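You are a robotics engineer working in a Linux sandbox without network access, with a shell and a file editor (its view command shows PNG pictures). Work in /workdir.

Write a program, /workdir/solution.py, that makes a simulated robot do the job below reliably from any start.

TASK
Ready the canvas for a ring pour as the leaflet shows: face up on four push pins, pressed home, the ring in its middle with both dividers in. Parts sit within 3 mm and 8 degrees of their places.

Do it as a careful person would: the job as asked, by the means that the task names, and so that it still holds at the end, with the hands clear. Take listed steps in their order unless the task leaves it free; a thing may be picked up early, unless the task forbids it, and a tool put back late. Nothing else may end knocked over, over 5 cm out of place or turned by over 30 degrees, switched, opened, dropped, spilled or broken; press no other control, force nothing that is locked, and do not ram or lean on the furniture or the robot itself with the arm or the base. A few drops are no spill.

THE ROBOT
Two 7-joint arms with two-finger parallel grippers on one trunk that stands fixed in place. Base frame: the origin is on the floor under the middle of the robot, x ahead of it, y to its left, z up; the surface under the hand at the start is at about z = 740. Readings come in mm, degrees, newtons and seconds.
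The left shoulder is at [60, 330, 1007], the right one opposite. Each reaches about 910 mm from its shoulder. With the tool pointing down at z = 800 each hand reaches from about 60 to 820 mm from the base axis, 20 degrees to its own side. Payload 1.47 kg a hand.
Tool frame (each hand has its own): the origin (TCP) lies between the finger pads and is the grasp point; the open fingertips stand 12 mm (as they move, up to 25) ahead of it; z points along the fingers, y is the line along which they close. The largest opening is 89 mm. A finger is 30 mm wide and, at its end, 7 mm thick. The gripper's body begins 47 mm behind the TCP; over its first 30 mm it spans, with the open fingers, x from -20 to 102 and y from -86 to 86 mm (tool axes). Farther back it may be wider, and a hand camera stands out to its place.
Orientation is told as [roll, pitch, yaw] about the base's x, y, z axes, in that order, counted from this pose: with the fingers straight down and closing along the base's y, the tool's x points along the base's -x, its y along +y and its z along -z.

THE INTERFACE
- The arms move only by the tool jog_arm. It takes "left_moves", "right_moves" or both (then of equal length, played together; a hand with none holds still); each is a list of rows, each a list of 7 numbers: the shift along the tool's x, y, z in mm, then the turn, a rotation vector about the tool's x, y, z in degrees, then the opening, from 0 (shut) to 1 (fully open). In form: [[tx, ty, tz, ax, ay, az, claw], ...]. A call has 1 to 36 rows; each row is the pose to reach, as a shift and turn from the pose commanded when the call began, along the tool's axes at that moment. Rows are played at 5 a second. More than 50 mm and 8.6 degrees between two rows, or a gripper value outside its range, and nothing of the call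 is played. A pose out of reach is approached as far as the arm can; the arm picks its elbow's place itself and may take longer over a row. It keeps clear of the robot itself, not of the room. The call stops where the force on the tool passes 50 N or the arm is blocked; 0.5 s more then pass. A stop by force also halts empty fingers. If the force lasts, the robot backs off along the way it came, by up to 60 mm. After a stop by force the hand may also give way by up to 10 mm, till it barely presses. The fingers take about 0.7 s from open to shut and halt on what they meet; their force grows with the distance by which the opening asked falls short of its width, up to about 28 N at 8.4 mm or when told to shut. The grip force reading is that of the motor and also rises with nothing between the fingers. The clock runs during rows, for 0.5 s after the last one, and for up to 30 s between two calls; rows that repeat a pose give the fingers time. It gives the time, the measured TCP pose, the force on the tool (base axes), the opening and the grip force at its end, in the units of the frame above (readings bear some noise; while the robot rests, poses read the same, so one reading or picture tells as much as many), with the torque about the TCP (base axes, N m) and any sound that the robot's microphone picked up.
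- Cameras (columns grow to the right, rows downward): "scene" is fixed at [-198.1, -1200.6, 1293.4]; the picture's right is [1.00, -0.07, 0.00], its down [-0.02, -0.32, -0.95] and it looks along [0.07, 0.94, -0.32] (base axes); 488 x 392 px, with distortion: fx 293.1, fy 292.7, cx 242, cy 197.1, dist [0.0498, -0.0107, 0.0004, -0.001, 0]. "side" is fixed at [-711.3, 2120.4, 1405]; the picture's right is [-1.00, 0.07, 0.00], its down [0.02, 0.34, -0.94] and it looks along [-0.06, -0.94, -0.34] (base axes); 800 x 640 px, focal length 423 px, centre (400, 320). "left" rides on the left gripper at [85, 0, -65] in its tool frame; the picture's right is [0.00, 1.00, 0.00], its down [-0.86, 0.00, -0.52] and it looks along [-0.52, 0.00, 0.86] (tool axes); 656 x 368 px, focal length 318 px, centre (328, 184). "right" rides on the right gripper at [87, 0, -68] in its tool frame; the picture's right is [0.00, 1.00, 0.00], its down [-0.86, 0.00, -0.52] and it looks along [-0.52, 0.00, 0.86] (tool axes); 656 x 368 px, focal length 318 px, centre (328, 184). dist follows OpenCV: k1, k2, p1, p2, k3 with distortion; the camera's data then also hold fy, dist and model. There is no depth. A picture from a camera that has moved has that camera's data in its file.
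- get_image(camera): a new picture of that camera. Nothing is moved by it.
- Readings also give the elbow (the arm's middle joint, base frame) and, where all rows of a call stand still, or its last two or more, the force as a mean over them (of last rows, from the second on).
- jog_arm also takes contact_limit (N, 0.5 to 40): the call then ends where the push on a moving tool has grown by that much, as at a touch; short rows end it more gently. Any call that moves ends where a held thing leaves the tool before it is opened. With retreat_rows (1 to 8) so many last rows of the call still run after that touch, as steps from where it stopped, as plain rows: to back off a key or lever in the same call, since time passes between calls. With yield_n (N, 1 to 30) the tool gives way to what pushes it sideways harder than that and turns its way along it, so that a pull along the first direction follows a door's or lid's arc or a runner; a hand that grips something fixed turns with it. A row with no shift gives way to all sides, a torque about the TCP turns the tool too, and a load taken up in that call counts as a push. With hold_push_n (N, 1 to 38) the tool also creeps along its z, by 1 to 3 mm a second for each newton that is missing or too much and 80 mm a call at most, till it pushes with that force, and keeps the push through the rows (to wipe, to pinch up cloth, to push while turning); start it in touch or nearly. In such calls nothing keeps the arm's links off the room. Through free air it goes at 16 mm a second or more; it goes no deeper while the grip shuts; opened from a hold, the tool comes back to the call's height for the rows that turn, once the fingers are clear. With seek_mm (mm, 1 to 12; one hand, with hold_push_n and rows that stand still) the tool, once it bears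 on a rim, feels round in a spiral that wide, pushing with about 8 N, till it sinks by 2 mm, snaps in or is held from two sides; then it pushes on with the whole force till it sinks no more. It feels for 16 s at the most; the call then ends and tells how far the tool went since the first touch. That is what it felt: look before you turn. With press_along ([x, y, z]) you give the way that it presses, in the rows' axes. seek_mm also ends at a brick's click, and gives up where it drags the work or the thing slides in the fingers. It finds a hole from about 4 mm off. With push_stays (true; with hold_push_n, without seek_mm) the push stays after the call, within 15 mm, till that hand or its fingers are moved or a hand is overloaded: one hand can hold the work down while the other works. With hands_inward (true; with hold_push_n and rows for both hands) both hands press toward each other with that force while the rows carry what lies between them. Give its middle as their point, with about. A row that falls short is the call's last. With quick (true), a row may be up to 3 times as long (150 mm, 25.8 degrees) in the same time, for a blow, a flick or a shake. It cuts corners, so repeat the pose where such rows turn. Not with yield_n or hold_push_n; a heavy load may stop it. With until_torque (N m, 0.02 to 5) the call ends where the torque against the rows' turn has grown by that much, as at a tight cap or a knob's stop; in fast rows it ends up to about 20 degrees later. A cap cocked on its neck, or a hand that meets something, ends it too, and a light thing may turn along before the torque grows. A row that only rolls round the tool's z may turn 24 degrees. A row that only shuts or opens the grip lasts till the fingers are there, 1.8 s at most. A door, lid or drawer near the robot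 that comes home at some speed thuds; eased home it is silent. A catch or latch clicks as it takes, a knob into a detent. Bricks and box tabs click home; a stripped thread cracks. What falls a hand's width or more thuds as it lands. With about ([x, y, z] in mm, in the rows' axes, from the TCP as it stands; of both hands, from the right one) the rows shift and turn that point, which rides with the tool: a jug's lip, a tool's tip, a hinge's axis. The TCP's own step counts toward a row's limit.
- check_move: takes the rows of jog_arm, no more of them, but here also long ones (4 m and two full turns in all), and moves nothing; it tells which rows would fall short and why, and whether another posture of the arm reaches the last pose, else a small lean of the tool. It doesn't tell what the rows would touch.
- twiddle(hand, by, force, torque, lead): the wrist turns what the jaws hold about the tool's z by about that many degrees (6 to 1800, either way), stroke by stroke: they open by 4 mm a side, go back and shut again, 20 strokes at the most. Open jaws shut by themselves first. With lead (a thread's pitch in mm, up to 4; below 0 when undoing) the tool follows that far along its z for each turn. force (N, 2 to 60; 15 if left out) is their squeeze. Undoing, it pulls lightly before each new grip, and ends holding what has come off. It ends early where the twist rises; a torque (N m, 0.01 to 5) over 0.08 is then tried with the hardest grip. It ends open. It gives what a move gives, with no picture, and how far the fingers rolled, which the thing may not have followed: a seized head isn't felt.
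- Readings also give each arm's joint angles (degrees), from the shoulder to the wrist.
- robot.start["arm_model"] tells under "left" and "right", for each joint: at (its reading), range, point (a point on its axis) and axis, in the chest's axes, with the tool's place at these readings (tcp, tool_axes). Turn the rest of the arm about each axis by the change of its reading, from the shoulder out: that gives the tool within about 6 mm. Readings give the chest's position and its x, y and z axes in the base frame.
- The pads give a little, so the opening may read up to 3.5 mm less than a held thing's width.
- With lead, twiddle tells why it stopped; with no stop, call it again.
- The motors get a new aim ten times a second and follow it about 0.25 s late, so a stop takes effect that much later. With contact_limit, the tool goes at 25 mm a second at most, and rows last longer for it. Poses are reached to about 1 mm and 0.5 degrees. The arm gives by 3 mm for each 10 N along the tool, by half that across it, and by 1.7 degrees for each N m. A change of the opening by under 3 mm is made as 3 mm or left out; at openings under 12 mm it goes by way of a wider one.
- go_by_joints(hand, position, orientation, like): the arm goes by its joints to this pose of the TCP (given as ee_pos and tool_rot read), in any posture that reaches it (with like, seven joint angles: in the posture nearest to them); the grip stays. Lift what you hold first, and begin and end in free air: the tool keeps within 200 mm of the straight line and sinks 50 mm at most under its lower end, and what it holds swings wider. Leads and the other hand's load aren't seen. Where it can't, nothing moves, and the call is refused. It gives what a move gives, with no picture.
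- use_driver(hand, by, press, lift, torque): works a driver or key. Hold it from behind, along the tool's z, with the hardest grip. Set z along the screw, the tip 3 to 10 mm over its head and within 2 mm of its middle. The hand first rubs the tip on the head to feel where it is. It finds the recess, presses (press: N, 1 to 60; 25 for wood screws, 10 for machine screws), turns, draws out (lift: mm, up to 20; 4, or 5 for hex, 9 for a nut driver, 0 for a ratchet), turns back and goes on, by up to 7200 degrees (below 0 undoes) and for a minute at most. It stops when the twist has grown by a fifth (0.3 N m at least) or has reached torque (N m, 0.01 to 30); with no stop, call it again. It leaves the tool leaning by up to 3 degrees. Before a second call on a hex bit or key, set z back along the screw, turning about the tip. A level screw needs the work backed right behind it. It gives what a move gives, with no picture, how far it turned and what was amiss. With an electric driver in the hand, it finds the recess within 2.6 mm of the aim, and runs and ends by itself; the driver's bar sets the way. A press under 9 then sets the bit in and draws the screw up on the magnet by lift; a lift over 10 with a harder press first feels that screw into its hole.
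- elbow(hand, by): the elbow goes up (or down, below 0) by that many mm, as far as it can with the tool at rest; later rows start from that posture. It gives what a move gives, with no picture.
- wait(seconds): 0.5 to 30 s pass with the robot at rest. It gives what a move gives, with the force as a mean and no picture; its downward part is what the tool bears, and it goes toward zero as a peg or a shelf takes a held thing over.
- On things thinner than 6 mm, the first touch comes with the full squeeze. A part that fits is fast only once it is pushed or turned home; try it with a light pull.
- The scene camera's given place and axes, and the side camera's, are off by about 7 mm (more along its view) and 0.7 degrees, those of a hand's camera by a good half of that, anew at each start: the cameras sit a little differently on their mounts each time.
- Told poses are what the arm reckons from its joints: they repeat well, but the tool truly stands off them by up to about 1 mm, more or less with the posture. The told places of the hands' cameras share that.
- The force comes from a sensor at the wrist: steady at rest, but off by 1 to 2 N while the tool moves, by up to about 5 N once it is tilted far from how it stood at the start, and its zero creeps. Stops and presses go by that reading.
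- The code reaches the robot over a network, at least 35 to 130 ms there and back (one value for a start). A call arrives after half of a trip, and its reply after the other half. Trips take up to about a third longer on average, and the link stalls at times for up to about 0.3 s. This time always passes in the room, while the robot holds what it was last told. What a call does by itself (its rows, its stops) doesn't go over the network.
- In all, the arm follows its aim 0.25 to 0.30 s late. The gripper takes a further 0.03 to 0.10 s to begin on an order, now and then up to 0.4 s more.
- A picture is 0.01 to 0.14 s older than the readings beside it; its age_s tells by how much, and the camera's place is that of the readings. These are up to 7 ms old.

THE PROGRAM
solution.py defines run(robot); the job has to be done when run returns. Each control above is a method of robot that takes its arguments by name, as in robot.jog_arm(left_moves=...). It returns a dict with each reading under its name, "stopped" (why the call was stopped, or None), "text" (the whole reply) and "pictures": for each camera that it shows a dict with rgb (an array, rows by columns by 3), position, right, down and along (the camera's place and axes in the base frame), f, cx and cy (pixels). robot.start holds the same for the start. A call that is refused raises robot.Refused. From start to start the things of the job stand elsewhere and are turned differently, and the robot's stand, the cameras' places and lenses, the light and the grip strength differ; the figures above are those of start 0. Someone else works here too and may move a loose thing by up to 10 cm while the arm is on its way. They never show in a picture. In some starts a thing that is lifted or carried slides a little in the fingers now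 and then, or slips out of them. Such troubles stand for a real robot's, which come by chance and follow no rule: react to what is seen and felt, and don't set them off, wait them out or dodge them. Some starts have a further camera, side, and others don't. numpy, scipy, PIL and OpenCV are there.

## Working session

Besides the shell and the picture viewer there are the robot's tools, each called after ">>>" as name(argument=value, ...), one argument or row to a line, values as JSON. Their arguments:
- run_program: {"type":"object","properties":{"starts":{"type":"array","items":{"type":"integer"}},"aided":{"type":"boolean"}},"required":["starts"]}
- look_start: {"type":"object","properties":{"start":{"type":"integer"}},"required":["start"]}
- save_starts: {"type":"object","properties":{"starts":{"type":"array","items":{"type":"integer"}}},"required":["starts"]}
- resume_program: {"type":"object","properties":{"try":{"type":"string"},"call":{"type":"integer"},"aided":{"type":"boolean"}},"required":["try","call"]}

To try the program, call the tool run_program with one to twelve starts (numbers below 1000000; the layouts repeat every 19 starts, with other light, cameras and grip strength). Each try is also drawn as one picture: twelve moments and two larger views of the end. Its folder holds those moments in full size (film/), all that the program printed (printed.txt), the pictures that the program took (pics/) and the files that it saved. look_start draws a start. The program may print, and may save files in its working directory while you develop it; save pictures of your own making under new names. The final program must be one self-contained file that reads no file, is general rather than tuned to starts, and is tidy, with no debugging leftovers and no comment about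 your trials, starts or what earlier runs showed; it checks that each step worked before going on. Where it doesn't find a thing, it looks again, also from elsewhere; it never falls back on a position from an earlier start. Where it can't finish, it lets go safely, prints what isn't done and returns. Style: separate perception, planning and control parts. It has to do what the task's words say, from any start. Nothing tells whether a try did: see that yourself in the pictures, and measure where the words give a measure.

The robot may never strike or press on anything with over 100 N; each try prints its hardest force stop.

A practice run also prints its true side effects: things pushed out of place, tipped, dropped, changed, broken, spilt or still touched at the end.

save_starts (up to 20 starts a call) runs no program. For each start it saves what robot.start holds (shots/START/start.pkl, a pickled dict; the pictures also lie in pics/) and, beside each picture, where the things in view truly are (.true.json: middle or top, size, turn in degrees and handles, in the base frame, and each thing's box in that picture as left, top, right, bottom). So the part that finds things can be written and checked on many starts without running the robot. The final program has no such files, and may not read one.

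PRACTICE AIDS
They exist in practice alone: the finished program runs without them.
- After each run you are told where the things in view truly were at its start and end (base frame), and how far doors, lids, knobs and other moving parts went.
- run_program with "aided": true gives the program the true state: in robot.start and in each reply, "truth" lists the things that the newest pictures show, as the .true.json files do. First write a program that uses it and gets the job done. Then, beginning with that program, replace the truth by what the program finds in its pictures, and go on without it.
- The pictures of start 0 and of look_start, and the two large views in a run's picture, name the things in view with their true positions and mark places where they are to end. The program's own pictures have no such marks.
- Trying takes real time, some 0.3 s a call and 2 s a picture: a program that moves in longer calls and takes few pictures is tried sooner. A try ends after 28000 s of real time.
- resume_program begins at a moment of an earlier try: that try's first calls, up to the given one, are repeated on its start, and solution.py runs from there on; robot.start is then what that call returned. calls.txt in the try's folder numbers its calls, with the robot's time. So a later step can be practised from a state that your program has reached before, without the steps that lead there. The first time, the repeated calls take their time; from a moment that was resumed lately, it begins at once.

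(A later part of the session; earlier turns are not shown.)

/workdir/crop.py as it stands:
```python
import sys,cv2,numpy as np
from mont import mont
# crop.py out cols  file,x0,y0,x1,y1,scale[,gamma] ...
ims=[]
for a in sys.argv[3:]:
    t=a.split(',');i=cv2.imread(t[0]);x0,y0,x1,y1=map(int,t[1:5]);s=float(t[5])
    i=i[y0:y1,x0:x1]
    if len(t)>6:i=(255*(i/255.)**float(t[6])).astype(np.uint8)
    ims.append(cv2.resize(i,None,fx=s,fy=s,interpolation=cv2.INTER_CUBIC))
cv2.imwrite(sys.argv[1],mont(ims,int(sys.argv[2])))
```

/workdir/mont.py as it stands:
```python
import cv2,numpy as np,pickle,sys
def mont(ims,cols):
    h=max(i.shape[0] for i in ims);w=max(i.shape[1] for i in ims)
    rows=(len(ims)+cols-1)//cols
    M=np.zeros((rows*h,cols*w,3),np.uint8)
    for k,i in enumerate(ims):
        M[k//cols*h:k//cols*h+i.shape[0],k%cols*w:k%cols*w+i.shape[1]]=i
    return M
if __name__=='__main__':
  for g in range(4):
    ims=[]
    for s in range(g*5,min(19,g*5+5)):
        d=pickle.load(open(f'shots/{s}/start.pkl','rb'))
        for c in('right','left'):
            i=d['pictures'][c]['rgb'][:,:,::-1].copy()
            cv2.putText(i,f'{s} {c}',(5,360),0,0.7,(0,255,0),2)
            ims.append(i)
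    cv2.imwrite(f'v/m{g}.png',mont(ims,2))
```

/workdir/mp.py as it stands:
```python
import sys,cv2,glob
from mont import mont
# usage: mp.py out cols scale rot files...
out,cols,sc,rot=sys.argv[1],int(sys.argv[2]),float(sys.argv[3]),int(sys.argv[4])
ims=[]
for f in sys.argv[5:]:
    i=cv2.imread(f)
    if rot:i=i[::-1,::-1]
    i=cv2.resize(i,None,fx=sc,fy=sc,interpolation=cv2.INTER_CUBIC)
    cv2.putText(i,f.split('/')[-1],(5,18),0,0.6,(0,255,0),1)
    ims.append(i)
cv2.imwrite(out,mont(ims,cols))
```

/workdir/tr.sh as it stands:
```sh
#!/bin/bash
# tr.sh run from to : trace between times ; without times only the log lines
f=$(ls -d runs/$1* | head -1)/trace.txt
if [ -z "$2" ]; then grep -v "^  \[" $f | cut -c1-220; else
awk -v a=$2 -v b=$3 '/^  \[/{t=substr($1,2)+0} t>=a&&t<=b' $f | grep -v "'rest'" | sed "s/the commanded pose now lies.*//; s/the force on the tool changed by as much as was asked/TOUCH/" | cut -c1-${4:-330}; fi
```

```bash
cd /workdir; ./tr.sh 011; ./tr.sh 011 600 630 200;  ./tr.sh 011 725 790 420; ls runs/011*/pics | grep png | tail -18
```

```text
CHECKPOINT 5 554.2
canvas False 0.8228251934051514 [419.33  -9.43 764.  ] 0.2850011201494063 0.8888888888888888
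frame [418.41  -9.35 764.  ] 0.18982992673679125 0.4166666666666667
canvas False 0.37845709919929504 [653.07  -9.46 764.  ] 0.05315947520549159 0.2222222222222222
canvas True 0.9884172677993774 [421.33 -17.2  786.05] -0.1253093319519563 1.0
CHECKPOINT 6 645.6
ring 0.5596916079521179 [ 288.4  -213.17  792.  ]
ring [ 286.51 -213.32  791.75] 0.54 grooves 2.58 61.18259138001887
last look 0.8094289302825928 [ 1.52 -0.16 -0.85]
face [421.34 -16.85 786.05] -0.14358465420595634 0.9652777777777778
ring on face 0.49514204263687134 [420.74 -17.45 832.05]
ring [421.39 -17.42 832.28] 0.89 grooves 2.15 -0.8117459049794467
ring error [ 0.05 -0.57 46.23] (np.float64(0.5693591645265271), np.float64(0.6681612507734869))
CHECKPOINT 7 711.5
plate [ 462.   -200.94  806.5 ] [ 1.   -0.   -0.01] [-0.01 -0.   -1.  ] 0.9319561658208229
held right [16.69  0.64 10.82] [0.03 0.01 1.  ] change [16.86  0.64 -2.53] [-0.45  1.82  0.47] 0.71
ring [421.15 -17.41 831.91] 0.71 grooves 2.54 -1.03001794543378
held right [ 1.84  0.46 14.02] [-0.  0.  1.] change [-14.85  -0.18   3.2 ] [ 0.19 -2.06 -0.4 ] 0.78
ring [421.35 -17.48 832.02] 0.76 grooves 2.36 -0.8479848633771305
MISS the left hand was stopped on its way
  [602.7] r n12  at [380.1, -442.2, 1059.0] [-0.4, 10.1, -179.8] F [0.1, -0.7, -0.1] T [0.09, 0.01, 0.01] w 43.6 0.0 q [0, -37, -16, 135, -7, 70, -12] lag  
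  [610.6] l n36  at [422.2, 30.1, 994.6] [0.6, -21.7, -92.0] F [-1.1, -0.4, -0.7] T [0.15, -0.2, 0.06] w 18.0 27.9 q [56, -9, -22, 127, 18, 51, 111] lag  
  [618.5] l n36  at [422.2, 95.1, 831.9] [-78.1, 0.2, 0.0] F [-0.7, -0.4, -1.1] T [0.26, -0.07, 0.11] w 18.0 28.0 q [41, 29, -41, 139, 96, 95, 108] lag  
  [620.2] l n5  at [421.8, 85.8, 821.4] [-78.0, 0.2, 0.0] F [-0.6, -0.5, -1.1] T [0.27, -0.05, 0.09] w 18.0 27.7 q [41, 31, -39, 139, 98, 95, 107] lag  
  [621.9] l n4  at [421.8, 85.9, 821.0] [-78.0, 0.2, 0.0] F [-0.6, -0.7, -0.3] T [0.11, -0.07, 0.11] w 24.5 0.5 q [41, 31, -39, 139, 98, 95, 107] lag  
  [626.7] l n18  at [421.4, 76.5, 792.0] [-48.2, 0.0, -0.1] F [-0.7, -0.2, 0.4] T [0.05, -0.11, 0.09] w 51.8 0.0 q [62, 19, -44, 140, 90, 57, 124] lag  
  [628.4] l n5  at [421.2, 90.5, 791.7] [-48.2, 0.0, -0.1] F [-1.0, -0.4, 0.6] T [0.09, -0.15, 0.11] w 51.8 0.0 q [61, 18, -45, 141, 89, 57, 123] lag  
  [726.5] r n20  at [476.8, -185.1, 918.8] [0.1, 0.4, -129.9] F [0.2, 0.1, -0.2] T [-0.01, 0.04, 0.0] w 88.9 0.0 q [18, -2, 0, 128, 0, 54, -31] lag  
plate [ 462.   -200.94  806.5 ] [ 1.   -0.   -0.01] [-0.01 -0.   -1.  ] 0.9319561658208229
  [728.8] r n1  at [476.2, -185.2, 929.6] [0.1, 0.4, -129.9] F [0.4, 0.1, -0.2] T [-0.02, 0.08, 0.01] w 88.9 0.1 q [18, -3, 0, 127, 0, 55, -31] lag  
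  [731.8] r n11  at [461.6, -201.8, 929.8] [-0.2, 0.2, 180.0] F [0.1, 0.3, 0.1] T [-0.06, 0.04, 0.0] w 21.6 0.0 q [15, -6, 1, 130, 0, 55, 17] lag  
  [733.1] r n3  at [461.8, -202.1, 855.1] [-0.1, 0.2, -180.0] F [0.4, 0.3, 0.4] T [-0.05, 0.06, -0.01] w 21.6 0.1 q [15, 0, 2, 136, 0, 42, 17] lag  
  [734.0] r n1  at [462.2, -202.0, 844.5] [-0.1, 0.1, 179.5] F [0.4, 0.1, 0.0] T [-0.03, 0.07, 0.0] w 21.6 0.1 q [15, 1, 2, 137, 0, 40, 18] lag  
  [734.9] r n1  at [461.5, -200.8, 837.7] [0.3, -0.4, -180.0] F [0.4, -0.1, 0.0] T [0.0, 0.08, 0.0] w 21.6 0.1 q [15, 3, 2, 136, 0, 40, 18] lag  
  [737.0] r n7 {'contact_limit': 4.0} at [461.9, -202.4, 818.9] [0.3, -0.4, 180.0] F [0.3, -0.2, -0.1] T [0.02, 0.05, 0.0] w 21.6 0.1 q [15, 5, 2, 137, 0, 37, 18] lag  
  [738.9] r n4  at [462.2, -201.4, 819.8] [0.3, -0.4, 180.0] F [0.1, 0.2, 1.0] T [0.02, 0.08, 0.0] w 2.5 25.2 q [15, 5, 2, 137, 0, 37, 18] lag  
  [740.6] r n5  at [462.5, -201.7, 844.4] [0.3, -0.4, 180.0] F [0.5, -0.1, -0.5] T [0.0, 0.09, 0.01] w 2.5 24.3 q [15, 2, 2, 136, 0, 41, 18] lag  
  [742.3] r n5  at [462.1, -202.1, 929.6] [0.2, -0.1, 180.0] F [0.5, 0.1, -0.3] T [-0.03, 0.08, 0.0] w 2.5 24.7 q [15, -6, 2, 130, 0, 56, 17] lag  
  [746.8] r n19  at [420.6, -18.4, 929.9] [-0.1, -0.2, 89.2] F [0.5, 0.3, 0.1] T [-0.05, 0.09, 0.01] w 2.5 24.7 q [24, 3, 17, 119, -1, 57, 132] lag  
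  [751.5] l n20  at [421.1, 50.0, 950.3] [-0.4, -30.0, -90.0] F [-0.8, -0.5, 0.6] T [0.1, -0.14, 0.06] w 88.9 0.0 q [-8, -11, 34, 135, 45, 49, 87] lag  
  [752.4] l n1  at [421.5, 49.9, 933.8] [-0.4, -30.0, -90.1] F [-0.4, -0.1, 0.3] T [0.02, -0.1, 0.04] w 88.9 0.0 q [-8, -9, 35, 136, 46, 46, 85] lag  
held right [16.69  0.64 10.82] [0.03 0.01 1.  ] change [16.86  0.64 -2.53] [-0.45  1.82  0.47] 0.71
ring [421.15 -17.41 831.91] 0.71 grooves 2.54 -1.03001794543378
  [756.2] l n1  at [420.9, 50.3, 949.8] [-0.2, -30.0, -90.1] F [-0.1, -0.3, 0.8] T [0.09, -0.06, 0.02] w 88.9 0.0 q [-8, -11, 34, 135, 45, 49, 87] lag  
  [758.3] l n7  at [387.3, 41.8, 949.5] [0.1, -29.9, -60.1] F [-0.5, 0.0, 0.7] T [0.03, -0.07, 0.03] w 88.9 0.1 q [-7, -28, 45, 147, 56, 36, 116] lag  
  [759.2] l n1  at [387.4, 41.2, 934.1] [0.0, -29.9, -60.1] F [-0.4, -0.2, 0.9] T [0.07, -0.06, 0.04] w 88.9 0.0 q [-6, -25, 46, 148, 58, 32, 114] lag  
held right [ 1.84  0.46 14.02] [-0.  0.  1.] change [-14.85  -0.18   3.2 ] [ 0.19 -2.06 -0.4 ] 0.78
ring [421.35 -17.48 832.02] 0.76 grooves 2.36 -0.8479848633771305
  [763.1] l n1  at [387.4, 41.4, 949.9] [0.1, -29.9, -60.1] F [-0.3, -0.6, 0.2] T [0.08, -0.08, 0.05] w 88.9 0.0 q [-7, -28, 44, 147, 56, 36, 116] lag  
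  [770.0] l n31  at [376.7, 31.3, 950.1] [12.1, 26.9, 157.8] F [0.5, 2.1, 0.6] T [-0.21, -0.03, 0.15] w 88.9 0.7 q [18, -23, 27, 151, 31, 22, -5] lag  
  [774.3] l n22  at [384.2, 44.2, 946.7] [-30.4, -2.1, 42.8] F [1.3, 3.5, -0.3] T [-0.23, 0.03, 0.2] w 88.9 0.3 q [38, -22, 3, 155, 7, 16, -102] lag  stops so far: 1, the hardest at 55 N | stopped in row 19 (left hand): the force on the tool passed its limit at 55 N (the readings are from after the stop) (hand on the other arm); the commanded pose is now the measured one
MISS the left hand was stopped on its way
  [776.1] l n6  at [384.6, 44.2, 947.2] [-30.0, -3.6, 42.2] F [1.6, 3.0, 0.4] T [-0.23, 0.06, 0.18] w 88.9 0.0 q [36, -22, 5, 154, 5, 17, -101] lag  stops so far: 1, the hardest at 55 N
  [777.6] l n4  at [384.6, 44.2, 947.2] [-30.0, -3.6, 42.2] F [1.5, 2.7, 0.4] T [-0.2, 0.05, 0.2] w 88.9 0.0 q [36, -22, 5, 154, 5, 17, -101] lag  stops so far: 1, the hardest at 55 N
  [779.1] l n4  at [365.8, 57.7, 985.9] [-29.9, -3.9, 41.9] F [-0.7, -0.1, 0.0] T [0.01, -0.12, 0.03] w 88.9 0.1 q [37, -31, 4, 154, 5, 26, -101] lag  stops so far: 1, the hardest at 55 N
  [785.5] l n28  at [383.5, 415.5, 1069.9] [-1.7, 10.8, 178.8] F [-0.4, -0.1, 0.1] T [-0.01, -0.1, 0.0] w 88.9 0.0 q [-17, -37, 1, 135, 2, 70, -18] lag  stops so far: 1, the hardest at 55 N
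395_right.png
399_right.png
430_right.png
434_right.png
437_right.png
442_right.png
447_right.png
464_right.png
467_right.png
471_right.png
474_right.png
477_right.png
492_right.png
494_left.png
499_right.png
501_left.png
```

```bash
cd /workdir; P=runs/011_start0/pics; python mp.py v/a.png 2 1.3 0 $P/464_right.png $P/474_right.png $P/492_right.png $P/494_left.png $P/501_left.png $P/442_right.png
```

```text
(no output)
```

View /workdir/v/a.png

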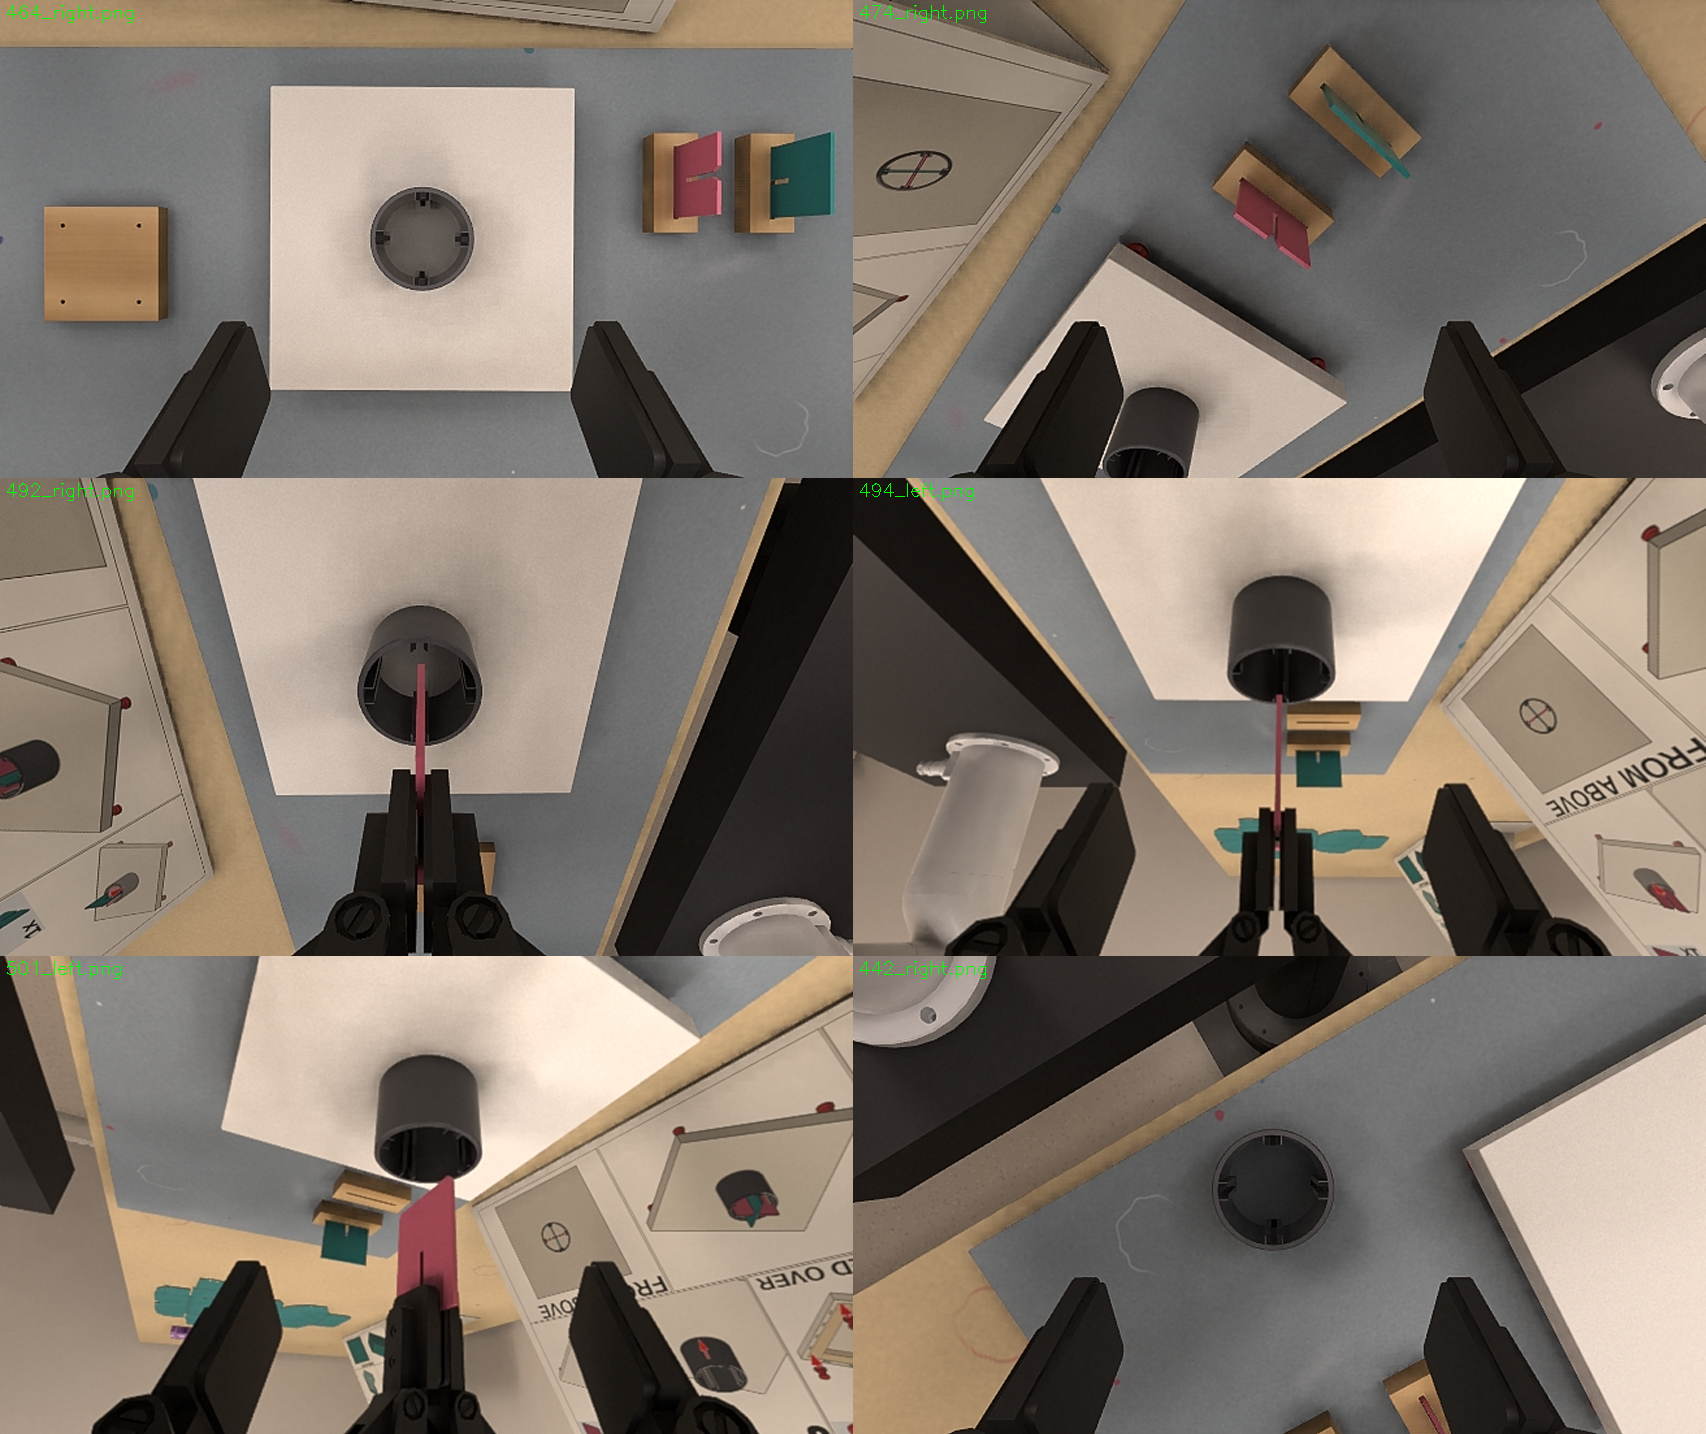

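```bash
cd /workdir; P=runs/011_start0/pics; python crop.py v/a.png 2 $P/501_left.png,280,120,380,270,7 $P/492_right.png,270,90,380,240,7,0.7
```

```text
(no output)
```

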